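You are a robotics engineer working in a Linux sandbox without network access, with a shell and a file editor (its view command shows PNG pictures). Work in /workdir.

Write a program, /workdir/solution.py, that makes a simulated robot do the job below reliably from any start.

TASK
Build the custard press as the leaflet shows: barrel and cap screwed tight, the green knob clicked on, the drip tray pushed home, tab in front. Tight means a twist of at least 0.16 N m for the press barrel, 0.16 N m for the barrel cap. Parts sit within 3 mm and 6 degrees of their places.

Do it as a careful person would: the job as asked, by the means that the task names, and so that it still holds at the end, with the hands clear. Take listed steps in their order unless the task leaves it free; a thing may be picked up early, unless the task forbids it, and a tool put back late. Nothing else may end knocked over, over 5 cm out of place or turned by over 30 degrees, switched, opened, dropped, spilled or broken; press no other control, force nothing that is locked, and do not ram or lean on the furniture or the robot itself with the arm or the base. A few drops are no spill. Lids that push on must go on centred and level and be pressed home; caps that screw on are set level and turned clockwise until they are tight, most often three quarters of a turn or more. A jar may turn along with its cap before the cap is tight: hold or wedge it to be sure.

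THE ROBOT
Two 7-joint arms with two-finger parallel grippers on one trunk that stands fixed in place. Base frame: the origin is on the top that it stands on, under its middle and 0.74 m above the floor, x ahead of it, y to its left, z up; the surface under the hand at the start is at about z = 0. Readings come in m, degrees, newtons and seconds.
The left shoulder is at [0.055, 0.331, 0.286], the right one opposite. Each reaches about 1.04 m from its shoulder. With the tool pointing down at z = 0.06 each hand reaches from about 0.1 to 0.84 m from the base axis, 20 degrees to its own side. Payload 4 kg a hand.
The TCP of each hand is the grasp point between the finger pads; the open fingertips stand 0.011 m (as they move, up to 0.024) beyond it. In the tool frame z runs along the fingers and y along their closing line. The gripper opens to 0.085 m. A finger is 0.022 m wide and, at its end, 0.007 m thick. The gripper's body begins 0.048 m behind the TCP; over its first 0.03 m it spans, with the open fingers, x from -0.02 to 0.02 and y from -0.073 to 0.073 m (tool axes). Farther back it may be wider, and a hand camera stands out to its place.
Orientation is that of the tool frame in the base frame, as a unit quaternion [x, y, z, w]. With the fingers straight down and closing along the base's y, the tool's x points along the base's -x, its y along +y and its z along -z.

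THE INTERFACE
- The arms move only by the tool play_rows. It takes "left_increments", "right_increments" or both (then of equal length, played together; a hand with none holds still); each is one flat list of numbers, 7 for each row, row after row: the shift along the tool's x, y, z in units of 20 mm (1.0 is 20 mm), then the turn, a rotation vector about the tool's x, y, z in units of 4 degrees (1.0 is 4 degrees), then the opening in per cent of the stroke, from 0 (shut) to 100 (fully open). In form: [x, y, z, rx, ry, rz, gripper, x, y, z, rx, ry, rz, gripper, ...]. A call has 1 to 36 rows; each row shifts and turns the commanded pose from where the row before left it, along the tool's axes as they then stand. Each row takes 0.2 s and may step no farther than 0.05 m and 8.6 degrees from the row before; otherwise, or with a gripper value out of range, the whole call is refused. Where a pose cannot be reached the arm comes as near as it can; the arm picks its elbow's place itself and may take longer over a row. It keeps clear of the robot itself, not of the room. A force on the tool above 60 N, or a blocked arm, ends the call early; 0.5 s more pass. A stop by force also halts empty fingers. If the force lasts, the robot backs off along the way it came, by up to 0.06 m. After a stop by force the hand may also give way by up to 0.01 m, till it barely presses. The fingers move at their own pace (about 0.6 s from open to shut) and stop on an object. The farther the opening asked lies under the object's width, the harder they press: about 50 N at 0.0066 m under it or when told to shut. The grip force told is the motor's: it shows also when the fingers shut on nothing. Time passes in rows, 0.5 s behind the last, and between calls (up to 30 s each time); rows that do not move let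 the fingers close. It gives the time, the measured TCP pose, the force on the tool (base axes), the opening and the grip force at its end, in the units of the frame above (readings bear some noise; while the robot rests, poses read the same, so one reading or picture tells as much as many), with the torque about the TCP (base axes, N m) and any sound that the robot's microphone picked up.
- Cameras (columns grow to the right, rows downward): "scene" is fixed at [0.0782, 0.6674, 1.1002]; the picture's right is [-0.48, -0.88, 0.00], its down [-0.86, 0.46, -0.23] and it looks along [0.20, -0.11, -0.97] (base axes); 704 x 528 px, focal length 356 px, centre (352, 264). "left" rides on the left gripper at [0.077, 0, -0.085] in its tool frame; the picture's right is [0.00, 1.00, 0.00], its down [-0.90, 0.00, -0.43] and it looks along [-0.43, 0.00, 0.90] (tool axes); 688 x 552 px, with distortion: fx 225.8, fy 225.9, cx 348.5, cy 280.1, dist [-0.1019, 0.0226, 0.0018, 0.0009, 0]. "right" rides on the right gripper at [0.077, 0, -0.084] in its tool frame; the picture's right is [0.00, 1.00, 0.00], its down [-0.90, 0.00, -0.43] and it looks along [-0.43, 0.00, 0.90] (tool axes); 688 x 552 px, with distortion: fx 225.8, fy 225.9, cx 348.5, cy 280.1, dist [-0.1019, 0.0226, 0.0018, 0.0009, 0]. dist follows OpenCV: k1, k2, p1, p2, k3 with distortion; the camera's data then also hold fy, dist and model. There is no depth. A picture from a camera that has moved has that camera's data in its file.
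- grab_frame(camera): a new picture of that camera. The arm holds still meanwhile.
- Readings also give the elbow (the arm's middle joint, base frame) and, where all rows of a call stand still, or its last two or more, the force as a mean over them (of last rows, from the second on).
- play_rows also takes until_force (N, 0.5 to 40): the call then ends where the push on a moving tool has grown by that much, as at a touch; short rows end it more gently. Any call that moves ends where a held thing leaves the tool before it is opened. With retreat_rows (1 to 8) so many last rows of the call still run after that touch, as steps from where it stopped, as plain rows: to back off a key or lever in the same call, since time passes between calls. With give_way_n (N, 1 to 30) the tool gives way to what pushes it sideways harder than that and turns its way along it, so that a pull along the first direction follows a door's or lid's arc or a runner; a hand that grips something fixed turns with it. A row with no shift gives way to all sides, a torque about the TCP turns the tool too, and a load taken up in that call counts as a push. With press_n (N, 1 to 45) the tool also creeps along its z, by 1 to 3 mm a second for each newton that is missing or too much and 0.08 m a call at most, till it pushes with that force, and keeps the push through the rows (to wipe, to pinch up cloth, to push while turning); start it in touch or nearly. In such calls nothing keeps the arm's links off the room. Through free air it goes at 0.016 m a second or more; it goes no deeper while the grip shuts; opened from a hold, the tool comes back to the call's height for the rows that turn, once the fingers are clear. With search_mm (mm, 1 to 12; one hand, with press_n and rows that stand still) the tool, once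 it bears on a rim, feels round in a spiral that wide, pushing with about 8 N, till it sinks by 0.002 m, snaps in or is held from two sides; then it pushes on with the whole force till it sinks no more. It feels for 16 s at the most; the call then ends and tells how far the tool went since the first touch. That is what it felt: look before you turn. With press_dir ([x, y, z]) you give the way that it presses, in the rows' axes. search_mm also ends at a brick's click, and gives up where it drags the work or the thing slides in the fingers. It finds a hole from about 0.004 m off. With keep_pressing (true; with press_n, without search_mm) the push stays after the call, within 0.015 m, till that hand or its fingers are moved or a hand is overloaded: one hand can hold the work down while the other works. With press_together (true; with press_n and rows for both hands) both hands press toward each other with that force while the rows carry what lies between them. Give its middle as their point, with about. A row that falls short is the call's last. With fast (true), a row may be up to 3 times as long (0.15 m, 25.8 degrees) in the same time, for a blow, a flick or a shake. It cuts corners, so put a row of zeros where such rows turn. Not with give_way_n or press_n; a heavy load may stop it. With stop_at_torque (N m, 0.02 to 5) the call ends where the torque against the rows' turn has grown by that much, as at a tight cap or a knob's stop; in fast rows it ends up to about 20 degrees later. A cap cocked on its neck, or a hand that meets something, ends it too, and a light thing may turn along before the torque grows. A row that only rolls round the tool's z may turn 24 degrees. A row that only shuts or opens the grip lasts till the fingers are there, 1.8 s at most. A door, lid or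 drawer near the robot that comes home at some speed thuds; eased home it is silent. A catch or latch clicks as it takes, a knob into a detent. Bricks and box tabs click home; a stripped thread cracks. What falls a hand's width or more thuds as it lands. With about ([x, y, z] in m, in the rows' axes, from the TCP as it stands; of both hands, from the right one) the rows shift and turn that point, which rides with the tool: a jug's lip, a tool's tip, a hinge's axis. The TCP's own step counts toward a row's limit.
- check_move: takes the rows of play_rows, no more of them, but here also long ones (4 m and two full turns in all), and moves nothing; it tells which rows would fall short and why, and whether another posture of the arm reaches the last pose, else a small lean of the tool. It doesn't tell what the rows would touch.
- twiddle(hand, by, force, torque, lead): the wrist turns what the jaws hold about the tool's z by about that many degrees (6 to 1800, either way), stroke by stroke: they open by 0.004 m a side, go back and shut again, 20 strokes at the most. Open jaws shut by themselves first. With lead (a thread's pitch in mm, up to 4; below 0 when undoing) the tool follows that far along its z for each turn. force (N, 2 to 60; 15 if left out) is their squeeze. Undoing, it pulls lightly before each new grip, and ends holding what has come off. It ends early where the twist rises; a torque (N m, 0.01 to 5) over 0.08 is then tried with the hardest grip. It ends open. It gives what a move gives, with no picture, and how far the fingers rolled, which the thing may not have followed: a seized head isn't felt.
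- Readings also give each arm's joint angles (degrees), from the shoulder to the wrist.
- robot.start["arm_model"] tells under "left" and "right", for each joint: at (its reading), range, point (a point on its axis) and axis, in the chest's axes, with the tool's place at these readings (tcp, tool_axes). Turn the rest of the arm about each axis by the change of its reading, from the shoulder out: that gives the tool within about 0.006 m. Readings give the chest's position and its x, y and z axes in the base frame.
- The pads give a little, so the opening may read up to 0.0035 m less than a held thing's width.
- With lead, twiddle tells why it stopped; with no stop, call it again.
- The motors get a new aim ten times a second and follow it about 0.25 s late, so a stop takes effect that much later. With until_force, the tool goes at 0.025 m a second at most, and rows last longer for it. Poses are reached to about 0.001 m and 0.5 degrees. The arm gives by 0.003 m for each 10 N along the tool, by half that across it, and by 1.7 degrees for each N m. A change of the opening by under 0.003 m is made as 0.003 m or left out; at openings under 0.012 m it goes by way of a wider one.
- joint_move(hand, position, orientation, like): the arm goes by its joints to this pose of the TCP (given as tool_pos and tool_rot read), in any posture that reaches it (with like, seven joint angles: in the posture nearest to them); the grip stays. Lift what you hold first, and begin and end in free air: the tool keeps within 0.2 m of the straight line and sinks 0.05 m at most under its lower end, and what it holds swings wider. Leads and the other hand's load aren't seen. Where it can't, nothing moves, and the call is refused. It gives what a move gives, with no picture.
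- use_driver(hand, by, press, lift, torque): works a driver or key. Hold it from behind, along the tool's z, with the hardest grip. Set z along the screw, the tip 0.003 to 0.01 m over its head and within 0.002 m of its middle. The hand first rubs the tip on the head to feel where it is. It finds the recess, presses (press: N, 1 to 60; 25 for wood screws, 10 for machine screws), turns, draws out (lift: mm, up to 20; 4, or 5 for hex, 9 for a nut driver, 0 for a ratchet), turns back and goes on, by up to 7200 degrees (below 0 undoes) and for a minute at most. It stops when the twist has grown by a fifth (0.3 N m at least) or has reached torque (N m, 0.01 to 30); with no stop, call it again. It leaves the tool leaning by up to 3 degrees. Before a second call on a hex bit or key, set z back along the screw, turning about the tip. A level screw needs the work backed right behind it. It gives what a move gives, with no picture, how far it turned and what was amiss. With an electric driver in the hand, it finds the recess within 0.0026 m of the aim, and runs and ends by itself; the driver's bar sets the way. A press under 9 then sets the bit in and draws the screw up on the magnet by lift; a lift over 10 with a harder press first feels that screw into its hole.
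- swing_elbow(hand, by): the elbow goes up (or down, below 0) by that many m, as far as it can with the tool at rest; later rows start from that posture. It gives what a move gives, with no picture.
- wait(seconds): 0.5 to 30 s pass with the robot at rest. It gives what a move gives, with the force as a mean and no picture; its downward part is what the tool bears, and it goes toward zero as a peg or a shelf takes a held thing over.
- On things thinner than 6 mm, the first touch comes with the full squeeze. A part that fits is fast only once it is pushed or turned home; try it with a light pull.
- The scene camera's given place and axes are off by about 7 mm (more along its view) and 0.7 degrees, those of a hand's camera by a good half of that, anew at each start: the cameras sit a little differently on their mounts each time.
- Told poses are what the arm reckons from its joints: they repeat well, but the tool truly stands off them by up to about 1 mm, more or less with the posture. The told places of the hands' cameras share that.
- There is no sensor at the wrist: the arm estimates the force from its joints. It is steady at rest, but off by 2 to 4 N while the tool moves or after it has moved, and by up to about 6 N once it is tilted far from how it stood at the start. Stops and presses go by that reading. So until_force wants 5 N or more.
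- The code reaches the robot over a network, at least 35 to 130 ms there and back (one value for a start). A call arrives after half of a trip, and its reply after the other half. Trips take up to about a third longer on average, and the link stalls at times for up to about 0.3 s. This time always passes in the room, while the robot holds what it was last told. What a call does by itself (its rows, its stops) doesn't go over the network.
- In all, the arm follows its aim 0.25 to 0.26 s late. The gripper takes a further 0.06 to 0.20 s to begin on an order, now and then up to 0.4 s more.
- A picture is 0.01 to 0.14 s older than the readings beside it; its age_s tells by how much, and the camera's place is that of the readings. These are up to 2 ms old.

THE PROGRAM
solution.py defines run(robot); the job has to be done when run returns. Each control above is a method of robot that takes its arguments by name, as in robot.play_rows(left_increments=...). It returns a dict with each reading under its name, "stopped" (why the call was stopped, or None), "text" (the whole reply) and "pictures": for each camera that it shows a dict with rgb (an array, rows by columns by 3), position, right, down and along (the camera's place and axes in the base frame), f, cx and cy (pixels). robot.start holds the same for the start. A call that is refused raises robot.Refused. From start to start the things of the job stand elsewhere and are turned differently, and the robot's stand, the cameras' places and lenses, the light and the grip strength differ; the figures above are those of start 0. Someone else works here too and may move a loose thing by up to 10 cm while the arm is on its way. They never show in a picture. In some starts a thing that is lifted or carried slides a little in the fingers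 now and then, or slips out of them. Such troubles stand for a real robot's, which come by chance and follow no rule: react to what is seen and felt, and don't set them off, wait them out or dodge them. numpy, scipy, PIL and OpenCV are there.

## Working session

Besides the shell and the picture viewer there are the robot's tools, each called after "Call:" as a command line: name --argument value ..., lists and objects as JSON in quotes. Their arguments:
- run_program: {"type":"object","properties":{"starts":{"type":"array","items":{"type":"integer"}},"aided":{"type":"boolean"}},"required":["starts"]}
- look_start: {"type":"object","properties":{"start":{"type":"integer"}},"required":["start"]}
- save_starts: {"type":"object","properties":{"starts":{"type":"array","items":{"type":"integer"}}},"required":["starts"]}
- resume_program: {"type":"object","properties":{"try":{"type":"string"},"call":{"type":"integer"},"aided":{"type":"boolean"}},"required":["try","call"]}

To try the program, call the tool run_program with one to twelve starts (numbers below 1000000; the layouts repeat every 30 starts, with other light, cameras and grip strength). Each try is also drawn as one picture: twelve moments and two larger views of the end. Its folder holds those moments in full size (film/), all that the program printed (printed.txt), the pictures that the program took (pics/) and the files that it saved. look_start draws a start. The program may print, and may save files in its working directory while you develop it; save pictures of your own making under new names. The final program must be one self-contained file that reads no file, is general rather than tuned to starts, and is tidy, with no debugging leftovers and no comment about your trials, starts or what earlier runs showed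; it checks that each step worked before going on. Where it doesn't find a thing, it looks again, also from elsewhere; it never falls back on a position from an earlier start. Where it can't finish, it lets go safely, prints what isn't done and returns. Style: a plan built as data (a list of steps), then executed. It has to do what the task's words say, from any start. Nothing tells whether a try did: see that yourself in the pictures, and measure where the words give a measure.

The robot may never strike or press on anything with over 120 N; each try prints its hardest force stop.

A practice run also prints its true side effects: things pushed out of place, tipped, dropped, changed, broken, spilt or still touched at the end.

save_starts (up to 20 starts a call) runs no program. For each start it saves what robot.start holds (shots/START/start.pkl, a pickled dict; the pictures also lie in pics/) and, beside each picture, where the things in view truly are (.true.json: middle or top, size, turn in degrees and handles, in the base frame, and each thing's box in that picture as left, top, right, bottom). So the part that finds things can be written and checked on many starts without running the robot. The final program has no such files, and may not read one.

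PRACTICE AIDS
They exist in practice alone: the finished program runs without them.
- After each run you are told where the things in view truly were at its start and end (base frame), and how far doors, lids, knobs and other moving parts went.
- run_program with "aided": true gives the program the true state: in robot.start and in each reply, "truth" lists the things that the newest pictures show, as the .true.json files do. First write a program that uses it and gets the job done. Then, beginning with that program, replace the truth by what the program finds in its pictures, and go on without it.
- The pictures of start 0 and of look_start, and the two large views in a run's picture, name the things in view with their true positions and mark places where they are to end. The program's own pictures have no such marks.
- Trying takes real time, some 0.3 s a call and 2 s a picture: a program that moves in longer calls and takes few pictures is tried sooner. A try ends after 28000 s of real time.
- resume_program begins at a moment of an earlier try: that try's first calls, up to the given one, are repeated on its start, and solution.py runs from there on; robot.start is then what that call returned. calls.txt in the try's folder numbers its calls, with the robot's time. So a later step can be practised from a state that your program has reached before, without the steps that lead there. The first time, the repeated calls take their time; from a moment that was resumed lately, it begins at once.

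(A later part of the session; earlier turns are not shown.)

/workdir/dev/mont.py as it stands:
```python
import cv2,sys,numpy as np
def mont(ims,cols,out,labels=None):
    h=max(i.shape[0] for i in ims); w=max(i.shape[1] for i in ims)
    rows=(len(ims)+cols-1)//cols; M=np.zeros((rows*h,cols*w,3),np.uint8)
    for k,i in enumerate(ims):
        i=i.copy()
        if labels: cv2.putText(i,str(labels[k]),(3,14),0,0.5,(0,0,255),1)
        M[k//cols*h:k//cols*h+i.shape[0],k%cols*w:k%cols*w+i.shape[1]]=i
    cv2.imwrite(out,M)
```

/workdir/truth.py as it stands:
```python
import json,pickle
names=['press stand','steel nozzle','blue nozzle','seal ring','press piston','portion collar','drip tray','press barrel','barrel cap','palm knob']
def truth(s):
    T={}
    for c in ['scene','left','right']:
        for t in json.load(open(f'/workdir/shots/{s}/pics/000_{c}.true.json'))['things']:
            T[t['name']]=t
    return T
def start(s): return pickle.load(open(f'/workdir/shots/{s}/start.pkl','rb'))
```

```bash
cd /workdir && cat src/50_arm.py src/60_planner.py
```

```text
# ----------------------------------------------------------------------------
# The arms
# ----------------------------------------------------------------------------

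STROKE = 0.085


def fingertip(width):
    """How far the fingertips stand beyond the TCP at this opening."""
    return np.sqrt(0.057 ** 2 - (width / 2 - 0.005) ** 2) - 0.0325


def hand_spheres(width):
    """Spheres (x, y, z, radius; tool axes) that cover the pads, and those that cover the rest."""
    tip, half, knuckle = fingertip(width) / MM, width / 2 / MM, 50 + 130 * width
    pads = [(x, half + y, tip - 1.5, 1.5) for x in (-9.5, -3, 3, 9.5) for y in (1.5, 5.5)]
    pads += [(x, half + 7, tip - back, 7) for x in (-4.5, 4.5) for back in (10, 20, 30)]
    body = [(x, y, z, 13) for x in (-8, 8) for y, z in
            ((half + 14, tip - 46), ((half + 14 + knuckle) / 2, tip / 2 - 53), (knuckle, -60), (knuckle, -80))]
    body += [(0, 14, -68, 22), (-42, 4, -98, 21), (82, 8, -98, 21), (58, 28, -148, 28), (52, 0, -125, 28)]
    body += [(0, 0, -z, 42 if z < 200 else 48) for z in range(115, 330, 35)]
    return [np.vstack([group, np.multiply(group, [1, -1, 1, 1])]) * MM for group in (pads, body)]


class Arm:
    """One arm with its gripper: what it can reach, and how it is moved."""

    def __init__(self, link, name):
        self.link, self.name = link, name
        model = link.readings["arm_model"][name]
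        joints = np.array(model["point"]) + link.readings["chest position"]
        self.shoulder = np.r_[joints[0, :2], joints[1, 2]]
        self.upper, self.fore = norm(joints[3] - joints[1]), norm(joints[5] - joints[3])
        self.hand = norm(np.array(model["tcp"]) - model["point"][5])
        self.aim = self.pose
        self.opening = self.width

    def reading(self, what):
        return np.array(self.link.readings[f"{self.name}_{what}"], float)

    @property
    def pose(self):
        return frame(self.reading("tool_pos"), Rotation.from_quat(self.reading("tool_rot")).as_matrix())

    @property
    def width(self):
        return float(self.reading("gripper_width"))

    def bones(self, poses):
        """Elbow and wrist for tool poses, with the elbow straight above the arm's line."""
        wrist = poses[..., :3, 3] - self.hand * poses[..., :3, 2]
        span = np.clip(norm(wrist - self.shoulder, axis=-1, keepdims=True), 0.15, self.upper + self.fore)
        out = unit(wrist - self.shoulder)
        along = (self.upper ** 2 - self.fore ** 2 + span ** 2) / (2 * span)
        rise = np.sqrt(np.maximum(self.upper ** 2 - along ** 2, 0))
        return self.shoulder + along * out + rise * unit(Z - out * out[..., 2:]), wrist

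    def strain(self, poses):
        """For tool poses: near 0 in an easy posture, above 1 beyond the joints' ranges."""
        elbow, wrist = self.bones(poses)
        span = norm(wrist - self.shoulder, axis=-1)
        forearm, tool = unit(wrist - elbow), poses[..., :3, 2]
        side = unit(np.cross(wrist - self.shoulder, Z))
        hinge = unit(np.cross(tool, forearm) + 0.3 * side)
        bend, swivel, roll = (np.degrees(np.arccos(np.clip((a * b).sum(-1), -1, 1)))
                              for a, b in ((forearm, tool), (hinge, side), (hinge, poses[..., :3, 1])))
        out = wrist[..., :2] - self.shoulder[:2]
        bearing = np.abs(np.degrees(np.arctan2(out[..., 1], out[..., 0])))
        return np.max([(0.29 - span) / 0.036, (span - 0.66) / 0.058, (0.22 - norm(out, axis=-1)) / 0.06,
                       (bearing - 100) / 35, (bend - 95) / 17, (30 - bend) / 35, (swivel - 40) / 50,
                       (roll - 90) / 62, 0 * span], axis=0)

    def polar(self, pose):
        """A tool pose as the wrist's bearing, radius and height and the tool's yaw and leans."""
        wrist = self.bones(pose)[1] - self.shoulder
        yaw, roll, pitch = Rotation.from_matrix((pose @ turn(X, 180))[:3, :3]).as_euler("ZXY", True)
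        bearing = heading(wrist)
        return np.array([bearing, norm(wrist[:2]), pose[2, 3], wrap(yaw - bearing), roll, pitch])

    def unpolar(self, values):
        bearing, radius, height, yaw, roll, pitch = values
        pose = turn(Z, yaw + bearing) @ turn(X, roll) @ turn(Y, pitch) @ turn(X, 180)
        pose[:3, 3] = self.shoulder + radius * toward(bearing) + self.hand * pose[:3, 2]
        pose[2, 3] = height
        return pose

    def swing(self, start, goal, count=12, from_here=True):
        """Poses from start to goal that go round the arm's base and unwind the wrist."""
        first = self.polar(start)
        if from_here:
            wound = -self.reading("joint angles")[[4, 6]].sum()
            first[3] = wound + wrap(first[3] - wound)
        return [self.unpolar(v) for v in np.linspace(first, self.polar(goal), count)]

    def rows(self, path, step, spin):
        """The rows that take the commanded pose along the path, easing in and out."""
        path = [self.aim, *path]
        lengths = [max(norm(b[:3, 3] - a[:3, 3]) / step, norm(rotation_between(a, b)) / spin, 1e-6)
                   for a, b in zip(path, path[1:])]
        marks = np.r_[0, np.cumsum(lengths)]
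        count = np.arange(np.ceil(marks[-1]) + 2 * (marks[-1] > 1.5 and step > 0.005))
        pace = np.minimum(1, np.minimum(count + 1, count[::-1] + 1) / 3) if step > 0.005 else count * 0 + 1
        rows, last = [], self.aim
        for mark in np.cumsum(pace) / pace.sum() * marks[-1]:
            i = min(np.searchsorted(marks, mark), len(lengths))
            pose = between(path[i - 1], path[i], (mark - marks[i - 1]) / lengths[i - 1])
            rows.append([*(inv(last) @ pose)[:3, 3] / 0.02, *rotation_between(last, pose) / 4, self.percent])
            last = pose
        return rows

    @property
    def percent(self):
        return float(np.clip(100 * self.opening / STROKE, 0, 100))

    def play(self, rows, **options):
        """Play rows; tells whether they ran to their end."""
        for first in range(0, len(rows), 36):
            flat = [float(v) for row in rows[first:first + 36] for v in row]
            if self.link.call("play_rows", **{f"{self.name}_increments": flat}, **options)["stopped"]:
                return False
        return True

    def follow(self, path, step=0.035, spin=7.5, **options):
        """Move through the poses; tells whether the tool got to the last one."""
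        done = self.play(self.rows(path, step, spin), **options)
        pose, goal = self.pose, path[-1]
        there = norm(pose[:3, 3] - goal[:3, 3]) < 0.005 and norm(rotation_between(pose, goal)) < 2
        self.aim = goal if done and there else pose
        return done and there

    def set_opening(self, width):
        self.opening = width
        self.play([[0] * 6 + [self.percent]])

    def press(self, force, rows, **options):
        """Push straight down with this force for so many rows."""
        down = [float(v) for v in -self.aim[2, :3]]
        self.play([[0] * 6 + [self.percent]] * rows, press_n=force, press_dir=down, **options)
        self.aim = self.pose

    def twiddle(self, **options):
        """Turn what the jaws hold; tells why it stopped."""
        stopped = self.link.call("twiddle", hand=self.name, **options)["stopped"]
        self.aim, self.opening = self.pose, self.width
        return stopped or ""


class Link:
    """The robot, with its newest readings and the sounds that it has heard."""

    def __init__(self, robot):
        self.robot, self.readings, self.heard = robot, dict(robot.start), ""

    def call(self, control, **arguments):
        reply = getattr(self.robot, control)(**arguments)
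        self.readings.update(reply)
        self.heard += " ".join(re.findall(r"heard:(.*)", reply["text"]))
        return reply
# ----------------------------------------------------------------------------
# Choosing grips and ways. A load is a held part with its pose in the tool's frame.
# ----------------------------------------------------------------------------

HOVER = 0.06
EYE = np.array([0.077, 0, -0.085])

Grip = namedtuple("Grip", "cost pose width opening")
Transfer = namedtuple("Transfer", "cost grip pick target")
Goal = namedtuple("Goal", "poses approach steepest")


def grips(part):
    """The ways to hold a part, the best first, each with the tool's pose in the part's frame."""
    found = []
    for rank, (x, y, z, yaw, width, reach) in enumerate(part.pinches):
        for pitch, share in itertools.product((0, *range(-155, 160, 10)), (1, 0.35)):
            pose = pointing_down(np.array([x, y, z]) * MM, yaw, pitch) @ shift(z=share * reach * MM - fingertip(width * MM))
            body = hand_spheres(width * MM)[1]
            if (part.shape.distance(carry(pose, body[:, :3])) - body[:, 3]).min() > 2 * MM:
                cost = abs(pitch) / 25 + (pitch != 0) + 4 * (share < 1) + 1.5 * (rank % 2)
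                found.append(Grip(cost, pose, width * MM, min(STROKE, (width + 16) * MM)))
    return sorted(found, key=lambda grip: grip.cost)


def spun(part, poses):
    """The poses that are as good as these: a round part may be turned about its axis."""
    return np.array([pose @ turn(Z, spin) for pose in poses for spin in range(0, 360 if part.round else 1, 10)])


def on_table(poses):
    return Goal(poses, shift(z=HOVER), 180)


class Planner:
    """Rates tool poses by reach and by room, among the things whose poses are known."""

    def __init__(self, arm, poses):
        self.arm, self.poses = arm, poses
        self.clutter, self.failed = None, []

    def solids(self, *skip):
        return [(part.shape, pose) for part, pose in self.poses.items() if part not in skip]

    def room(self, centres, radii, skip=()):
        """The least gap of each set of spheres to the things, up to 0.04 m."""
        solids = self.solids(*skip) + [(POLE, shift(x=-0.05)), (POLE_FOOT, np.eye(4))]
        if LEAFLET in self.poses:
            solids.append((WALL, self.poses[LEAFLET]))
        radii, gaps = np.broadcast_to(radii, centres.shape[:-1]), np.full(centres.shape[:-1], 0.04)
        for shape, pose in solids:
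            near = norm(centres - carry(pose, shape.middle), axis=-1) < shape.radius + radii + 0.04
            if near.any():
                gaps[near] = np.minimum(gaps[near], shape.distance(carry(inv(pose), centres[near])) - radii[near])
        return gaps.min(-1)

    def gaps(self, tools, opening, skip=(), load=None):
        """For tool poses: the gaps to the things and to the table, and how deep they go into clutter."""
        spheres = np.vstack(hand_spheres(opening))
        if load:
            skin = carry(load[1], load[0].shape.skin)
            skin = skin[::len(skin) // 80 + 1]
            spheres = np.vstack([spheres, np.c_[skin, np.full(len(skin), 2 * MM)]])
        centres = np.einsum("nij,kj->nki", tools[:, :3, :3], spheres[:, :3]) + tools[:, None, :3, 3]
        elbow, wrist = self.arm.bones(tools)
        centres = np.concatenate([centres, np.linspace(wrist, elbow, 6, axis=1)[:, 1:4]], 1)
        radii = np.r_[spheres[:, 3], [0.055] * 3]
        depth = self.clutter.depth(centres, radii) if self.clutter else np.zeros(len(tools))
        return self.room(centres, radii, skip), (centres[..., 2] - radii).min(1), depth

    def rate(self, tools, opening, part=None, approach=shift(z=HOVER)):
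        """The cost of working at each tool pose, with the way back along the tool and along the approach."""
        stages = [tools @ shift(z=-back) for back in (0, 0.015, 0.035, HOVER)]
        stages += [frame(share * approach[:3, 3]) @ tools for share in (0.3, 0.65, 1)]
        strain = np.max([self.arm.strain(stages[i]) for i in (0, 3, 6)], axis=0)
        cost = np.full(len(tools), np.inf)
        good = (strain < 1) & (tools[:, 2, 2] < 0.1)
        if good.any():
            gap, height, depth = (values.reshape(len(stages), -1) for values in
                                  self.gaps(np.vstack([stage[good] for stage in stages]), opening, (part,)))
            gap, lean = gap.min(0), 1 + tools[good, 2, 2]
            cost[good] = np.where((gap > 0.5 * MM) & (height.min(0) > 0.5 * MM), 0, np.inf)
            cost[good] += 2 * strain[good] ** 2 + 3 * np.maximum(1 - gap / 0.015, 0) ** 2 + 250 * depth.max(0) + lean
        for pose in self.failed:
            cost += 3 * np.exp(-(norm(tools[:, :3, 3] - pose[:3, 3], axis=1) / 0.02) ** 2
                               - 3 * (1 - np.abs(tools[:, :3, 1] @ pose[:3, 1])))
        return cost

    def placing(self, part, hold, width, goal):
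        """For a part held like this: the cost of the best of the goal's poses, and that pose."""
        targets = spun(part, goal.poses)
        costs = self.rate(targets @ hold, width + 0.008, part, goal.approach)
        return costs.min(), targets[costs.argmin()]

    def transfer(self, part, start, goal):
        """The best way to bring the part from this pose to the goal in one grip, or None."""
        best = Transfer(np.inf, None, None, None)
        for grip in grips(part):
            if grip.cost < best.cost and angle(grip.pose[:3, 2], -Z) < goal.steepest + 1:
                picks = spun(part, [start]) @ grip.pose
                costs = grip.cost + self.rate(picks, grip.opening, part)
                if costs.min() < best.cost:
                    cost, target = self.placing(part, grip.pose, grip.width, goal)
                    if cost + costs.min() < best.cost:
                        best = Transfer(cost + costs.min(), grip, picks[costs.argmin()], target)
        return best if best.grip else None

    def free_spots(self, part, near, count=6):
        """Places on the table with room to set the part down, apart from each other, the best first."""
        spots = np.array([self.arm.shoulder * [1, 1, 0] + radius * toward(bearing)
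                          for radius in np.arange(0.25, 0.6, 0.03) for bearing in range(-70, 100, 5)])
        centres, radius = spots[:, None] + 0.01 * Z, 0.06
        room = self.room(centres, radius, (part,)) - self.clutter.depth(centres, radius + 0.03)
        costs = -room + 0.06 * norm(spots - near, axis=1) + 0.15 * np.abs(norm(spots - self.arm.shoulder, axis=1) - 0.48)
        costs[room < min(part.shape.radius, 0.055) + 0.012 - radius] = np.inf
        while count and np.isfinite(costs.min()):
            spot, count = spots[costs.argmin()], count - 1
            costs[norm(spots - spot, axis=1) < 0.07] = np.inf
            yield spot

    def stopover(self, part, goal):
        """A transfer to a free spot, from where the part gets to the goal or can at least be stood upright."""
        start = self.poses[part]
        for tilt in part.tilts[:2]:
            options = []
            for spot in self.free_spots(part, start[:3, 3]):
                onward = on_table([frame(spot)]) if tilt else goal
                yaws = range(0, 360, 30) if tilt or not part.round else [0]
                for pose in (frame(spot) @ turn(Z, yaw) @ part.resting(tilt) for yaw in yaws):
                    if (second := self.transfer(part, pose, onward)) and (
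                            first := self.transfer(part, start, on_table([pose]))):
                        options.append(first._replace(cost=first.cost + second.cost))
                if len(options) > 2:
                    break
            if options:
                return min(options, key=lambda option: option.cost)
        return None

    def route(self, start, goal, opening, load=None, lowest=0.0):
        """A way from start to goal: up, round the arm's base as low as there is room, and down."""
        best, way = np.inf, None
        from_ends = np.minimum(np.arange(25), np.arange(25)[::-1])
        for level in np.arange(min(max(lowest, min(start[2, 3], goal[2, 3])), 0.43), 0.44, 0.02):
            swing = np.array(self.arm.swing(*(shift(z=max(0, level - pose[2, 3])) @ pose for pose in (start, goal)), 25))
            gap, height, depth = self.gaps(swing, opening, load[:1] if load else (), load)
            wanted = np.minimum(0.02, min(gap[0], gap[-1]) + 0.004 * from_ends)
            lack = max((wanted - MM - gap).max(), (0.01 - height).max(), depth[2:-2].max(),
                       (self.arm.strain(swing).max() - 1.05) / 50)
            if lack < best:
                best, way = lack, [*swing[::2], goal]
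            if lack <= 0:
                break
        return way

    def viewpoints(self, point, distance, opening, load=None, skip=()):
        """Tool poses from which the camera has the point in clear sight at about that distance, and their costs."""
        tools = np.array([pointing_down(point, yaw, pitch) @ frame(-EYE - (distance + more) * unit(slant))
                          for slant in ((-0.25, 0, 1), (-0.15, 0.4, 1), (-0.15, -0.4, 1)) for more in (0, 0.08)
                          for pitch in (0, -20, 20) for yaw in range(0, 360, 20)])
        strain = np.maximum(self.arm.strain(tools), self.arm.strain(shift(z=0.03) @ tools))
        tools, strain = tools[strain < 0.9], strain[strain < 0.9]
        gap, height, depth = self.gaps(tools, opening, load[:1] if load else (), load)
        eyes = tools[:, :3, :3] @ EYE + tools[:, :3, 3]
        hidden = sum(shape.hides(carry(inv(pose), eyes), carry(inv(pose), point))
                     for shape, pose in self.solids(*skip) + [(ARM_BASE, frame(self.arm.shoulder * [1, 1, 0]))])
        costs = (strain ** 2 + 3 * (1 + tools[:, 2, 2]) + 8 * norm(eyes - point, axis=1) + 3 * hidden
                 + 30 * np.maximum(0.135 - height, 0))
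        good = (gap > 0.02) & (height > 0.03) & (depth <= 0)
        return tools[good], costs[good], eyes[good]
```

```bash
cd /workdir && cat src/70_worker.py src/80_plan.py
```

```text
# ----------------------------------------------------------------------------
# The worker: the left arm with its camera, and what it knows of the table
# ----------------------------------------------------------------------------

# Arm poses (see Arm.polar) from which the camera takes in all that the arm can reach.
SURVEY = ([(bearing, 0.22, 0.31, 0, 0, -12) for bearing in (90, 58, 26, -6, -38, -70)]
          + [(bearing, 0.3, 0.31, -90, 0, 0) for bearing in (-35, 5, 45, 85)])
TABLE_AREA = (-0.1, -0.4), (0.82, 1.08)
RIGHT_ARM_PARKING = (45, 0.19, 0.5, -60, 0, 0), (145, 0.19, 0.5, -90, 0, 0)

SURE, FAIR = 0.5, 0.33
RING_GRIP = 0.0408
RING_SQUASH = np.diag([1.06, 0.88, 1, 1])


class Trouble(Exception):
    """Something did not go as it should; the step is worth another attempt."""


def best(sightings):
    return max(sightings, key=lambda sighting: sighting.quality, default=Sighting(0, None, None))


def apart(part, a, b):
    """How far two poses of a part are from each other: the distance, and the angle that matters."""
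    turned = angle(a[:3, 2], b[:3, 2]) if part.round else norm(rotation_between(a, b))
    return norm(carry(a, part.shape.middle) - carry(b, part.shape.middle)), turned


class Worker:
    """Moves, looks and keeps track of the things."""

    def __init__(self, robot):
        self.link = Link(robot)
        self.arm = Arm(self.link, "left")
        self.poses, self.seated, self.lost = {}, {}, {}
        self.planner = Planner(self.arm, self.poses)
        self.mount, self.table = np.eye(4), np.array([139.0, 161.0, 142.0])
        self.load = None

    # Moving

    def move(self, path, **options):
        if not self.arm.follow(path, **options):
            raise Trouble(self.link.readings["stopped"] or "the arm fell short")

    def go(self, goal):
        """Travel to a tool pose; an empty hand passes above all that may stand in its way."""
        far = norm(goal[:3, 3] - self.arm.aim[:3, 3]) > 0.05
        opening = max(self.arm.opening, self.arm.width)
        self.move(self.planner.route(self.arm.aim, goal, opening, self.load, 0.17 if far and not self.load else 0))

    def feel(self, goal, step=0.002, force=6):
        """Move till the tool is at the goal or touches something; tells whether it got there."""
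        there = self.arm.follow([goal], step=step, until_force=force)
        self.mind_load()
        return there

    def mind_load(self):
        if "left the tool" in (self.link.readings["stopped"] or ""):
            raise Trouble("the part slipped out of the fingers")

    def settle(self, goal):
        """Take out what error a move has left."""
        for _ in range(3):
            error = inv(self.arm.pose) @ goal
            if norm(error[:3, 3]) > 0.25 * MM or norm(rotation_between(np.eye(4), error)) > 0.15:
                self.move([self.arm.aim @ error], step=0.005)

    def park_other_arm(self):
        other = Arm(self.link, "right")
        other.opening = 0.0
        raised, (turned, parked) = shift(z=0.1) @ other.aim, map(other.unpolar, RIGHT_ARM_PARKING)
        if not other.follow([raised, *other.swing(raised, turned), *other.swing(turned, parked, from_here=False)]):
            raise Trouble("the right arm did not get out of the way")

    # Looking

    def look(self):
        picture = self.link.call("grab_frame", camera="left")["pictures"]["left"]
        if (colour := table_colour(picture["rgb"])) is not None:
            self.table = colour
        return View(picture, self.arm.pose, self.arm.width, self.table, self.mount)

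    def survey(self):
        views = []
        for values in SURVEY:
            self.go(self.arm.unpolar(values))
            views.append(self.look())
        return views

    def observe(self, point, part, count=2, distance=0.22):
        """Pictures of the part that is thought to be at this point, from different sides."""
        if not self.load:
            self.arm.opening = STROKE
        tools, costs, eyes = self.planner.viewpoints(point, distance, max(self.arm.opening, self.arm.width), self.load, [part])
        if not len(tools):
            raise Trouble(f"there is no place to see the {part.name} from")
        views = []
        for _ in range(count):
            chosen = np.argmin(costs + 0.4 * norm(tools[:, :3, 0] - self.arm.aim[:3, 0], axis=1)
                               + norm(tools[:, :3, 3] - self.arm.aim[:3, 3], axis=1))
            self.go(tools[chosen])
            views.append(self.look())
            costs = costs + 3 * np.exp(-(norm(eyes - eyes[chosen], axis=1) / 0.11) ** 2)
            costs = costs + 0.3 * (count > 2) * (1 + tools[:, :3, 0] @ tools[chosen, :3, 0]) ** 2
        return views

    def solids(self, *skip):
        """All that may hide or bear a part."""
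        solids = self.planner.solids(*skip) + [(ARM_BASE, frame(self.arm.shoulder * [1, side, 0])) for side in (1, -1)]
        if self.load and self.load[0] not in skip:
            solids.append((self.load[0].shape, self.arm.pose @ self.load[1]))
        return solids + [(POLE_FOOT, np.eye(4))]

    def note(self, part, pose):
        self.poses[part] = pose
        if part is STAND:
            self.poses.update({other: pose @ seat for other, seat in self.seated.items()})

    def riders(self, part):
        """The part, with what moves along with it."""
        return [part, *self.seated] if part is STAND else [part, RING] if part is HOLDER else [part]

    def confirm(self, part, views):
        """Whether the part is where it was, within a centimetre; its pose is brought up to date."""
        pose, solids = self.poses[part], self.solids(part)
        sighting = fit(part, pose, views, solids)
        if sighting.quality < SURE:
            sighting = best([sighting, fit(part, slide(part, [pose], views, solids), views, solids)])
        if sighting.quality >= FAIR:
            self.note(part, sighting.pose)
        return sighting.quality >= FAIR

    def sightings(self, part, field):
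        """Sightings of a part on the table or, failing that, on top of something; the best first."""
        solids, found = self.solids(*self.riders(part)), []
        for heights in ([0.043, 0] if part is RING else [0], [0.013, 0.035, 0.066] if part.pinches else []):
            if best(found).quality < SURE:
                for height, tilt in itertools.product(heights, part.tilts):
                    found += [sighting._replace(quality=sighting.quality * (0.95 if tilt or height else 1))
                              for sighting in field.search(part, shift(z=height) @ part.resting(tilt), solids)]
        return sorted(found, key=lambda sighting: -sighting.quality)

    def locate(self, part, views, point, hints=()):
        """Search the pictures for the part, round the point and at the hinted poses; tells whether it is there."""
        sighting = best(self.sightings(part, Field(views, point[:2] - 0.18, point[:2] + 0.18)))
        if part.pinches:
            for pose in [*hints] + [sighting.pose] * (sighting.quality > 0):
                askew = fit(part, pose, views, self.solids(part), ANYHOW, reaches=(6, 4, 3, 2, 1.5, 1.5))
                if askew.quality > sighting.quality + 0.1:
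                    sighting = askew
        if sighting.quality >= FAIR:
            self.note(part, sighting.pose)
        return sighting.quality >= FAIR

    def review(self, views, point, *skip):
        """Follow the things round the point that have been moved since they were last seen."""
        for part in list(self.poses):
            points = carry(self.poses[part], part.paint)
            if part in (*skip, *self.seated, LEAFLET) or norm((points - point)[:, :2], axis=1).min() > 0.15:
                continue
            clear = [view for view in views if view.open_to(points, self.solids(*self.riders(part))).mean() > 0.8]
            if clear and not self.confirm(part, clear):
                self.locate(part, views, points.mean(0))

    def leads(self, part, first):
        """Points where the part may be: those at hand, then those that a new survey suggests."""
        yield from first
        if not self.load:
            for sighting in self.sightings(part, Field(self.survey(), *TABLE_AREA))[:5]:
                yield carry(sighting.pose, part.shape.middle)

    def find(self, part, points=None, hints=()):
        """Look at the part from close by, wherever it now is."""
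        if points is None:
            points = [carry(self.poses[part], part.shape.middle) if part in self.poses else self.lost[part]]
        for point in self.leads(part, points):
            views = self.observe(point, part, distance=0.3 if part is STAND else 0.22)
            self.review(views, point, part)
            if self.locate(part, views, point, hints):
                return
        raise Trouble(f"the {part.name} is nowhere in sight")

    def take_stock(self):
        """Survey the table, fit the camera's mount on the stand, and find everything."""
        self.poses.clear()
        self.planner.clutter = None
        views = self.survey()
        field = Field(views, *TABLE_AREA)
        stand = best(fit(STAND, sighting.pose, views, reaches=(6, 4, 3, 2, 1.5), mount_play=MOUNT_PLAY)
                     for sighting in field.search(STAND, np.eye(4), self.solids(), count=3))
        if stand.quality < FAIR:
            raise Trouble("the stand is nowhere in sight")
        field = self.calibrate(stand, views)
        for part in (LEAFLET, HOLDER):
            seen = [sighting.pose for sighting in self.sightings(part, field) if sighting.quality >= FAIR]
            if seen:
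                self.note(part, min(seen, key=lambda pose: norm(pose[:3, 3] - stand.pose[:3, 3])))
        self.planner.clutter = Clutter(field, self.solids())
        close = self.observe(carry(stand.pose, STAND.shape.middle), STAND, count=4)
        if not self.locate(STAND, close, stand.pose[:3, 3]):
            raise Trouble("the stand is not where it was")
        moved = apart(STAND, stand.pose, self.poses[STAND])[0] > 0.004
        field = self.calibrate(fit(STAND, self.poses[STAND], close + views * (not moved), mount_play=MOUNT_PLAY), views)
        for part in (RING, BLUE_NOZZLE, KNOB, CAP, COLLAR, TRAY, BARREL, PISTON, STEEL_NOZZLE):
            sightings = self.sightings(part, field)
            if best(sightings).quality >= SURE:
                self.note(part, sightings[0].pose)
            else:
                self.find(part, [carry(sighting.pose, part.shape.middle) for sighting in sightings[:5]])
        self.planner.clutter = Clutter(field, self.solids())

    def calibrate(self, stand, views):
        """Adopt a sighting of the stand with its camera mount; gives the survey as it then looks."""
        self.mount = stand.mount
        self.note(STAND, stand.pose)
        for view in views:
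            view.correct(self.mount)
        return Field(views, *TABLE_AREA)


class Assembler(Worker):
    """Picks parts up and fits them."""

    # Holding

    def grasp(self, part, transfer):
        """Come down round the part, looking on the way, and close the fingers on it."""
        hold = inv(self.poses[part]) @ transfer.pick
        self.arm.opening = transfer.grip.opening
        self.go(transfer.pick @ shift(z=-HOVER))
        view = self.look()
        if not self.confirm(part, [view]):
            raise Trouble(f"the {part.name} is no longer where it was")
        self.review([view], transfer.pick[:3, 3], part)
        pick = self.poses[part] @ hold
        if not np.isfinite(self.planner.rate(pick[None], self.arm.opening, part)[0]):
            self.planner.failed.append(pick)
            raise Trouble(f"there is no room to take the {part.name} this way")
        self.move([pick @ shift(z=-HOVER)], step=0.005)
        if not self.feel(pick, step=0.005, force=9):
            self.planner.failed.append(pick)
            raise Trouble(f"the hand met something on its way to the {part.name}")
        if not self.confirm(part, [self.look()]):
            raise Trouble(f"the {part.name} is not between the fingers")
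        self.settle(self.poses[part] @ hold)
        held = inv(self.arm.pose) @ self.poses[part]
        self.arm.set_opening(RING_GRIP if part is RING else 0.0)
        if abs(self.arm.width - transfer.grip.width) > 0.005:
            self.planner.failed.append(pick)
            raise Trouble(f"the fingers did not close on the {part.name}")
        self.load, self.origin = (part, held), self.poses.pop(part)

    def pick(self, part, transfer):
        self.grasp(part, transfer)
        self.move([shift(z=0.03) @ self.arm.aim], step=0.005)
        self.inspect(self.look())

    def inspect(self, view):
        """See how the load now sits in the fingers."""
        part, held = self.load
        squash = inv(held) @ RING_SQUASH @ held if part is RING else np.eye(4)
        squash[:3, 3] = 0

        def sight(start, play, reaches):
            return fit(part, view.tool @ start @ squash, [view], play=play, axes=view.tool[:3, :3], reaches=reaches)

        sighting = sight(held, AS_GRIPPED, (4, 3, 2, 1.5))
        slid = sight(held, IN_HAND, (6, 4, 3, 2, 1.5))
        if slid.quality < SURE:
            slid = best([slid] + [sight(shift(x, 0, z) @ turn(Y, pitch) @ held, IN_HAND, (8, 5, 3, 2, 1.5))
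                                  for x, z, pitch in itertools.product((-0.006, 0, 0.006), (0, 0.007), (-14, 0, 14))])
        distance, turned = apart(part, sighting.pose, slid.pose)
        if slid.quality > sighting.quality + 0.08 or slid.quality > sighting.quality and (distance > 1.5 * MM or turned > 2.5):
            sighting = slid
        if sighting.quality < 0.25:
            raise Trouble(f"the {part.name} is not in the fingers")
        self.load = part, inv(view.tool) @ sighting.pose @ inv(squash)

    def tool_for(self, pose):
        """The tool pose that puts the load at this pose."""
        return pose @ inv(self.load[1])

    def release(self):
        if self.load:
            part, held = self.load
            self.load, self.poses[part] = None, self.arm.pose @ held
            self.arm.set_opening(min(STROKE, self.arm.width + 0.013))
            self.move([self.arm.aim @ shift(z=-HOVER)], step=0.012)

    def set_down(self, poses):
        """Put the load on the table, at the handiest of these poses."""
        part, held = self.load
        cost, target = self.planner.placing(part, inv(held), self.arm.width, on_table(poses))
        if not np.isfinite(cost):
            raise Trouble(f"there is no place to put the {part.name} down")
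        self.go(self.tool_for(shift(z=0.03) @ target))
        self.inspect(self.look())
        self.move([self.tool_for(shift(z=0.008) @ target)], step=0.005)
        self.feel(self.tool_for(shift(z=0 if part is RING else -0.003) @ target), step=0.001)
        self.release()
        self.poses[part] = target

    # Fitting. A step's points are in the stand's frame.

    def place(self, point):
        return self.poses[STAND] @ frame(np.multiply(point, MM))

    def goal(self, step):
        first, last = self.place(step.way[0]), self.place(step.way[-1])
        return Goal([last], frame(first[:3, 3] - last[:3, 3]), step.steepest)

    def fetch(self, step):
        """Take the part in a grip that it can be fitted with, by way of a free spot if need be."""
        for _ in range(4):
            direct = self.planner.transfer(step.part, self.poses[step.part], self.goal(step))
            stopover = None if direct and (direct.cost < 9 or step.part is RING) else self.planner.stopover(step.part, self.goal(step))
            if direct and not (stopover and stopover.cost + 3 < direct.cost):
                return self.pick(step.part, direct)
            if not stopover:
                break
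            self.pick(step.part, stopover)
            self.set_down([stopover.target])
            self.find(step.part)
        raise Trouble(f"there is no way to take the {step.part.name}")

    def line_up(self, step):
        """Bring the load to the start of its way in, by sight of both; gives its turn there."""
        for _ in range(4):
            part, held = self.load
            cost, target = self.planner.placing(part, inv(held), self.arm.width, self.goal(step))
            if not np.isfinite(cost):
                raise Trouble(f"the {part.name} cannot be fitted in this grip")
            spin = inv(self.place(step.way[-1])) @ target
            self.go(self.tool_for(self.place(step.way[0]) @ spin))
            for point in step.way[:2]:
                tool = self.tool_for(self.place(point) @ spin)
                if point != step.way[0]:
                    self.move([shift(z=0.012) @ tool, tool], step=0.005)
                view = self.look()
                self.inspect(view)
                if not self.confirm(STAND, [view]):
                    self.move([shift(z=0.03) @ self.arm.aim], step=0.01)
                    self.find(STAND)
                    break
                distance, turned = apart(part, view.tool @ self.load[1], self.place(point) @ spin)
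                if turned > 4 or distance > (0.012 if point == step.way[0] else 0.003):
                    break
            else:
                self.settle(self.tool_for(self.place(step.way[1]) @ spin))
                return spin
        raise Trouble(f"the {step.part.name} does not come to lie in line")

    def insert(self, step):
        """Take the load along its way in. A rigid round part that bears on a rim feels round for the hole."""
        spin = self.line_up(step)
        end = self.place(step.way[-1])
        for point in step.way[2:]:
            if not self.feel(self.tool_for(self.place(point) @ spin)):
                break
        for attempt in range(3):
            left = end[:3, 3] - (self.arm.pose @ self.load[1])[:3, 3]
            if norm(left) < 0.006:
                return
            if attempt == 2 or step.part in (TRAY, RING):
                break
            self.arm.press(8, 5, search_mm=4)
            self.mind_load()
            left = end[2, 3] - (self.arm.pose @ self.load[1])[2, 3]
            if left < -0.006:
                self.feel(shift(z=left) @ self.arm.aim)
        self.move([self.tool_for(self.place(point) @ spin) for point in step.way[-2::-1]], step=0.005)
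        raise Trouble(f"the {step.part.name} does not go in")

    def let_go(self, step):
        self.release()

    def push_home(self, step):
        """Push the tray back by its tab with the shut fingers."""
        self.release()
        pads, forward = hand_spheres(0.0)[0], self.poses[STAND][:3, 1]
        tab = self.place(step.seat) @ shift(0, -0.0438, 0.02)
        pushes = []
        for yaw, lean in itertools.product((90, 270, 0, 180), (0, 15, 30, 45)):
            tool = tab @ turn(X, lean) @ pointing_down((0, 0, 0), yaw) @ shift(z=-fingertip(0))
            centres = carry(tool, pads[:, :3]) - tab[:3, 3]
            pushes.append(frame(-forward * (centres @ forward + pads[:, 3])[centres[:, 2] < 0.018].max()) @ tool)
        back = frame(-0.032 * forward)
        costs = self.planner.rate(back @ np.array(pushes), 0.0, TRAY, frame(0.032 * forward))
        costs += 2 * (np.arange(len(pushes)) >= 8) + 0.4 * (np.arange(len(pushes)) % 4)
        if not np.isfinite(costs.min()):
            raise Trouble("there is no room to push the tray")
        push = inv(self.poses[STAND]) @ pushes[costs.argmin()]
        self.arm.opening = 0.0
        self.go(shift(z=0.05) @ back @ self.poses[STAND] @ push)
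        if not self.confirm(STAND, [self.look()]):
            raise Trouble("the stand is not where it was")
        push = self.poses[STAND] @ push
        if self.feel(back @ push, step=0.005, force=9) and self.feel(frame(-0.005 * forward) @ push, step=0.004):
            self.feel(frame(0.001 * forward) @ push, step=0.001)
        self.move([back @ push, shift(z=0.05) @ back @ push], step=0.01)

    def screw_tight(self, step):
        """Turn the part clockwise till the twist rises, and try it once more in a new grip."""
        if self.load and (angle(self.arm.pose[:3, 2], -Z) > 2 or norm(self.load[1][:2, 3]) > 0.002):
            self.release()
        if not self.load:
            pose = self.poses[step.part] = shift(z=self.poses[step.part][2, 3]) @ self.place((0, 0, 0))
            transfer = self.planner.transfer(step.part, pose, Goal([pose], shift(z=HOVER), 0))
            if not transfer:
                raise Trouble(f"there is no room to turn the {step.part.name}")
            self.grasp(step.part, transfer)
        self.load, self.poses[step.part] = None, self.place(step.seat)
        stops = 0
        for _ in range(6):
            stopped = self.arm.twiddle(by=1200, force=30, torque=0.3, lead=2)
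            stops = stops + 1 if "torque" in stopped else 0
            if stops == 2 or stopped and not stops:
                break
        self.move([self.arm.aim @ shift(z=-HOVER)], step=0.012)
        if stops < 2:
            raise Trouble(f"the {step.part.name} does not get tight")

    def click_on(self, step):
        """Press the knob till it is heard to snap: in the grip first, then from above with the shut fingers."""
        for force in (20, 34):
            if self.load and "snap" not in self.link.heard:
                self.arm.press(force, 10)
        self.release()
        if "snap" not in self.link.heard:
            top = self.place(step.seat) @ shift(z=0.034)
            tools = np.array([top @ pointing_down((0, 0, fingertip(0)), yaw) for yaw in range(0, 360, 30)])
            tool = tools[self.planner.rate(tools, 0.0, KNOB).argmin()]
            self.arm.opening = 0.0
            self.go(shift(z=0.03) @ tool)
            self.feel(shift(z=-0.004) @ tool)
            self.arm.press(45, 15)
            self.move([shift(z=HOVER) @ self.arm.aim], step=0.012)
        if "snap" not in self.link.heard:
            raise Trouble("the knob did not click")

    def check(self, step):
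        """See from two sides that the part sits in its place."""
        part = step.part
        views = self.observe(carry(self.place(step.seat), part.shape.middle), part, distance=0.2)
        if not self.confirm(STAND, views):
            self.find(STAND)
        seat = self.place(step.seat)
        sighting = fit(part, seat, views, self.solids(part), ANYHOW, reaches=(6, 4, 3, 2, 1.5, 1.5))
        distance, turned = apart(part, seat, sighting.pose)
        if sighting.quality < FAIR or distance > step.slack * MM or turned > 5:
            raise Trouble(f"the {part.name} is not in its place")
        self.seated[part], self.poses[part] = frame(np.multiply(step.seat, MM)), seat

    def assemble(self, step):
        """One attempt at a step, from whatever state an earlier attempt has left."""
        part = step.part
        self.seated.pop(part, None)
        self.find(part, hints=[self.place(step.seat), self.place(step.way[-1])])
        distance, turned = apart(part, self.poses[part], self.place(step.seat))
        reach = norm(np.subtract(step.way[-1], step.seat)) * MM + 0.005
        if step.finish is Assembler.let_go or distance > reach or turned > 5:
            self.link.heard = ""
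            self.fetch(step)
            self.insert(step)
        step.finish(self, step)
        self.check(step)

    def recover(self):
        """After trouble: back off, and put down what is still held."""
        self.arm.aim = self.arm.pose
        if self.load:
            part = self.load[0]
            try:
                self.arm.follow([shift(z=0.03) @ self.arm.aim], step=0.005)
                self.inspect(self.look())
                spots = [frame(spot) for spot in self.planner.free_spots(part, self.arm.aim[:3, 3])]
                self.set_down([self.origin] + spots * (part is not RING))
                return
            except Trouble:
                self.load, self.lost[part] = None, self.arm.pose[:3, 3] * [1, 1, 0]
                self.poses.pop(part, None)
        self.arm.set_opening(min(STROKE, self.arm.width + 0.013))
        self.arm.follow([self.arm.aim @ shift(z=-HOVER)], step=0.012)

    def withdraw(self):
        """Leave with the hand open, high above the table and away from the press."""
        self.arm.opening = STROKE
        poses = [self.arm.unpolar((bearing, 0.25, 0.38, 0, 0, 0)) for bearing in (-40, 85)]
        centre = self.poses.get(STAND, np.eye(4))[:3, 3]
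        self.go(max(poses, key=lambda pose: norm(pose[:3, 3] - centre)))
# ----------------------------------------------------------------------------
# The plan, in the leaflet's order
# ----------------------------------------------------------------------------

# Points are those of a part's underside, in mm in the stand's frame: from the neck's axis on the
# table, x toward the spare hole and y toward the back. A part is lined up by sight at the first two
# points of its way and feels along the rest. Steepest is the most that the hand may lean at that,
# and slack is how far from its seat the part may be seen to end.
Step = namedtuple("Step", "text part way seat finish steepest slack", defaults=(Assembler.let_go, 25, 3))


def down(x, entry, end):
    return [(x, 0, entry + 30), (x, 0, entry + 5), (x, 0, end)]


PLAN = [
    Step("drip tray pushed home", TRAY, [(0, -80, 48), (0, -80, 25), (0, -60, 15), (0, -50, 13), (0, -25, 13)],
         (0, -5, 11.5), Assembler.push_home, steepest=45, slack=2),
    Step("steel nozzle in the neck", STEEL_NOZZLE, down(0, 74, 51.5), (0, 0, 49), steepest=65),
    Step("blue nozzle in the spare hole", BLUE_NOZZLE, down(86, 66, 43.5), (86, 0, 41), steepest=65),
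    Step("seal ring on the nozzle", RING, down(0, 85, 85.7), (0, 0, 82), steepest=35, slack=1.5),
    Step("barrel screwed tight", BARREL, down(0, 88, 70.5), (0, 0, 66.5), Assembler.screw_tight),
    Step("piston in the barrel", PISTON, down(0, 161.5, 85.5), (0, 0, 88)),
    Step("cap screwed tight", CAP, down(0, 208, 155), (0, 0, 152), Assembler.screw_tight),
    Step("collar on the rod", COLLAR, down(0, 212, 167.5), (0, 0, 170)),
    Step("knob clicked on", KNOB, down(0, 212, 197), (0, 0, 198), Assembler.click_on),
]
ATTEMPTS = 6


def persist(worker, action, *arguments):
    """Try an action till it works, clearing up after each failure; tells whether it did."""
    for _ in range(ATTEMPTS):
        try:
            action(*arguments)
            return True
        except (Trouble, worker.link.robot.Refused) as trouble:
            print(f"Trouble: {trouble}.")
            worker.recover()
    return False


def run(robot):
    worker, done = Assembler(robot), []
    if persist(worker, worker.park_other_arm) and persist(worker, worker.take_stock):
        done = list(itertools.takewhile(lambda step: persist(worker, worker.assemble, step), PLAN))
    persist(worker, worker.withdraw)
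    left = [step.text for step in PLAN[len(done):]]
    print("Not done: " + "; ".join(left) + "." if left else "The custard press is built.")
```

```bash
cd /workdir && cat dev/trace.py dev/lib.py dev/tw.py dev/showrun.py
```

```text
# dev tracing: wraps methods, logs to log.txt, dumps view meta
import os, time, pickle, functools
np.set_printoptions(precision=1, suppress=True, linewidth=200)
cv2.setNumThreads(1)
_F = open('log.txt', 'w', buffering=1); _S = dict(n=0, d=0, w=None, pics=0, last=None)
def _log(*a):
    w = _S['w']; print('[%d p%d %.0fs c%.0f]' % (_S['n'], _S['pics'], w.link.readings['time'] if w else 0, time.process_time()), ' ' * _S['d'], *a, file=_F)
def _rel(T):
    w = _S['w']; U = inv(w.poses[STAND]) @ T if STAND in w.poses else T
    return '%s tilt %.1f' % (U[:3, 3] * 1000, angle(U[:3, 2], Z))
def _ab(p, T): return '%s tilt %.1f yaw %.0f' % (T[:3, 3] * 1000, angle(T[:3, 2], Z), heading(T[:3, 0]))
def _wrap(cls, name, after=None, before=None, quiet=False):
    f = getattr(cls, name)
    @functools.wraps(f)
    def g(self, *a, **k):
        if isinstance(self, Worker): _S['w'] = self
        tag = ' '.join(x.name if isinstance(x, Part) else x.part.name if hasattr(x, 'way') else '' for x in a).strip()
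        pre = before(self, *a, **k) if before else None
        if not quiet: _log(name, tag); _S['d'] += 1
        try: r = f(self, *a, **k)
        except Trouble as e:
            if not quiet or after: _log('!!', name, e)
            raise
        finally:
            if not quiet: _S['d'] -= 1
        if after:
            t = after(self, r, pre, *a, **k)
            if t: _log(name, tag, '->', t)
        return r
    setattr(cls, name, g)
_call = Link.call
def _counted(self, control, **k):
    _S['n'] += 1; r = _call(self, control, **k)
    if control != 'grab_frame':
        t = [l for l in r['text'].split('\n') if l and not l.startswith(('left_', 'right_', 'chest', 'time', 'left joints'))]
        if t: _log('  .', control, {a: b for a, b in k.items() if 'incr' not in a and a != 'press_dir'}, t, 'F', np.array(r['left_ft_force']))
    return r
Link.call = _counted
_fit = fit
_FITS = []
def fit(part, *a, **k):
    r = _fit(part, *a, **k); _FITS.append((part, r)); del _FITS[:-60]; return r
_meta = open('views.pkl', 'wb')
def _look(s, v, pre):
    _S['pics'] += 1
    pickle.dump(dict(n=_S['n'], pic={**s.link.readings['pictures']['left'], 'rgb': cv2.imencode('.png', v.rgb)[1]}, tool=v.tool, width=v.width, table=v.table, mount=s.mount,
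                     poses={p.name: T for p, T in s.poses.items()}, seated=[p.name for p in s.seated], load=s.load and (s.load[0].name, s.load[1]), truth=s.link.readings.get('truth')), _meta); _meta.flush()
_wrap(Worker, 'look', _look, quiet=True)
for n in ('take_stock', 'survey', 'find'): _wrap(Worker, n)
for n in ('assemble', 'pick', 'set_down', 'push_home', 'screw_tight', 'click_on', 'recover'): _wrap(Assembler, n)
_wrap(Worker, 'calibrate', lambda s, r, p, st, v: 'q %.2f mount %s %s stand %s' % (st.quality, s.mount[:3, 3] * 1000, rotation_between(np.eye(4), s.mount) * 10, _ab(STAND, st.pose)), quiet=True)
_wrap(Worker, 'sightings', lambda s, r, p, part, f: ' | '.join('%.2f %s' % (x.quality, _ab(part, x.pose)) for x in r[:2]) + ' next ' + str([round(float(x.quality), 2) for x in r[2:5]]), quiet=True)
_wrap(Worker, 'locate', lambda s, r, p, part, *a: '%s %s' % (r, _ab(part, s.poses[part]) if r else ''), quiet=True)
_wrap(Worker, 'confirm', lambda s, r, p, part, v: '%s q %.2f moved %s' % (r, max(_FITS[-1][1].quality, 0), (s.poses[part] - p)[:2, 3] * 1000) if not r or _FITS[-1][1].quality < 0.5 or norm((s.poses[part] - p)[:2, 3]) > 0.0009 else None, lambda s, part, v: s.poses[part], quiet=True)
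def _insp(s, r, p, v):
    a, b = [x[1] for x in _FITS[p[1]:p[1] + 2]]; part = s.load[0]
    d = lambda T: '%s p%.1f' % ((carry(inv(v.tool) @ T, part.shape.middle) - carry(p[0], part.shape.middle)) * 1000, np.degrees(np.arctan2(*(np.cross(p[0][:3, 2], unit((inv(v.tool) @ T)[:3, 2]))[1], 1))))
    return 'tight %.2f %s free %.2f %s took %s at %s' % (a.quality, d(a.pose), b.quality, d(b.pose), d(v.tool @ s.load[1]), _rel(v.tool @ s.load[1]))
def _pre(s, v): _FITS.clear(); return s.load[1], 0
_wrap(Assembler, 'inspect', _insp, _pre, quiet=True)
_wrap(Assembler, 'grasp', lambda s, r, p, part, t: 'cost %.1f lean %.0f/%.0f w %.1f held %s' % (t.cost, angle(t.pick[:3, 2], -Z), angle(t.grip.pose[:3, 2], -Z), s.arm.width * 1000, s.load[1][:3, 3] * 1000), quiet=True)
_wrap(Assembler, 'insert', lambda s, r, p, st: _rel(s.arm.pose @ s.load[1]))
_wrap(Arm, 'press', lambda s, r, p, *a, **k: _rel(s.pose @ _S['w'].load[1]) if _S['w'].load else None, quiet=True)
_chk = Assembler.check
def _check(s, step):
    try: _chk(s, step)
    finally: _log('check', step.part.name, 'q %.2f' % _FITS[-1][1].quality, _rel(_FITS[-1][1].pose))
Assembler.check = _check
import sys,pickle,glob,time,os; sys.path.insert(0,'/workdir/dev'); os.environ['OMP_NUM_THREADS']=os.environ['OPENBLAS_NUM_THREADS']='1'
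from mont import mont
for f in sorted(glob.glob('/workdir/src/[1-6]*.py')): exec(compile(open(f).read(),f,'exec'))
exec(open('/workdir/dev/tw.py').read())
cv2.setNumThreads(1)
np.set_printoptions(precision=2,suppress=True,linewidth=170)
RUNS=[0,31,35,7,44,16,48,19,51,25,57,28]
def mkview(sh,mount=np.eye(4),last=[None]):
    st=sh['state']; t=table_colour(sh['pic']['rgb']); t=last[0] if t is None else t; last[0]=t
    return View(sh['pic'],mount,frame(st['left_tool_pos'],Rotation.from_quat(st['left_tool_rot']).as_matrix()),st['left_gripper_width'],t)
def load(s,run='018'): return [mkview(sh) for sh in pickle.load(open(f'/workdir/runs/{run}_start{s}/shots.pkl','rb'))]
PAL=dict(table=(60,90,60),cream=(230,220,150),grey=(170,170,190),paper=(255,255,255),black=(40,40,90),wood=(150,100,50),red=(255,0,0),orange=(255,150,0),green=(0,255,0),blue=(0,80,255))
def labimg(v):
    im=np.zeros(v.rgb.shape,np.uint8); im[v.labels>0]=(120,0,120)
    for n,c in PAL.items(): im[v.labels&BIT[n]>0]=c[::-1]
    im[v.labels==0]=v.rgb[v.labels==0][:,::-1]//2+20
    return im
def overlay(v,items,zoom=1,crop=None,solids=()):
    lo,hi=np.array([0,0]),np.array(v.rgb.shape[1::-1]); U=[]
    for p,T in items: U.append(v.marks(p.shape,T,solids)[1])
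    U=np.vstack(U)
    if crop and len(U): lo=np.maximum(U.min(0)-crop,0).astype(int); hi=(U.max(0)+crop).astype(int)
    im=cv2.resize(v.rgb[lo[1]:hi[1],lo[0]:hi[0],::-1],None,fx=zoom,fy=zoom,interpolation=cv2.INTER_CUBIC)
    for u in (U-lo+0.5)*zoom-0.5: cv2.circle(im,tuple(np.round(u).astype(int)),1 if zoom>1 else 0,(255,0,255),-1)
    return im
import sys; sys.path.insert(0,'/workdir')
import truth as _tr
TN={STAND:'press stand',STEEL_NOZZLE:'steel nozzle',BLUE_NOZZLE:'blue nozzle',RING:'seal ring',PISTON:'press piston',COLLAR:'portion collar',TRAY:'drip tray',BARREL:'press barrel',CAP:'barrel cap',KNOB:'palm knob',HOLDER:'nozzle holder',LEAFLET:'custard press leaflet'}
def tpose(part,t):
    c=np.array(t['centre']); P=frame(c)@turn(Z,t['yaw'])
    if t['tilt']>20: P=P@turn(Y,t['tilt'])
    off={STAND:(0.027,-0.025,0.037),TRAY:(0,-0.0015,0.018),LEAFLET:(0,0,0.133)}.get(part,(0,0,t['size'][2]/2))
    return P@frame(-np.array(off))
def tworld(s):
    T=_tr.truth(s%30)
    return {p:tpose(p,T[n]) for p,n in TN.items() if n in T}
_EXTRA={0:{LEAFLET:(0.613,0.549,-90)},1:{LEAFLET:(0.579,0.413,-91)},14:{LEAFLET:(0.55,0.362,-94)},25:{LEAFLET:(0.633,0.6,-90)},28:{LEAFLET:(0.512,0.666,-91)},12:{LEAFLET:(0.574,0.598,-90)},21:{STEEL_NOZZLE:(0.063,0.451,0)}}
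_tw=tworld
def tworld(s): return {**{p:shift(x,y)@turn(Z,a) for p,(x,y,a) in _EXTRA.get(s%30,{}).items()},**_tw(s)}
import sys,pickle,cv2; sys.path.insert(0,'/workdir/dev')
from mont import mont
S=pickle.load(open(sys.argv[1]+'/shots.pkl','rb'))
idx=[int(a) for a in sys.argv[3:]] or range(len(S))
mont([S[i]['pic']['rgb'][...,::-1] for i in idx],3 if len(idx)>4 else 2,sys.argv[2],[f"{i} {S[i]['tag']}" for i in idx])
```

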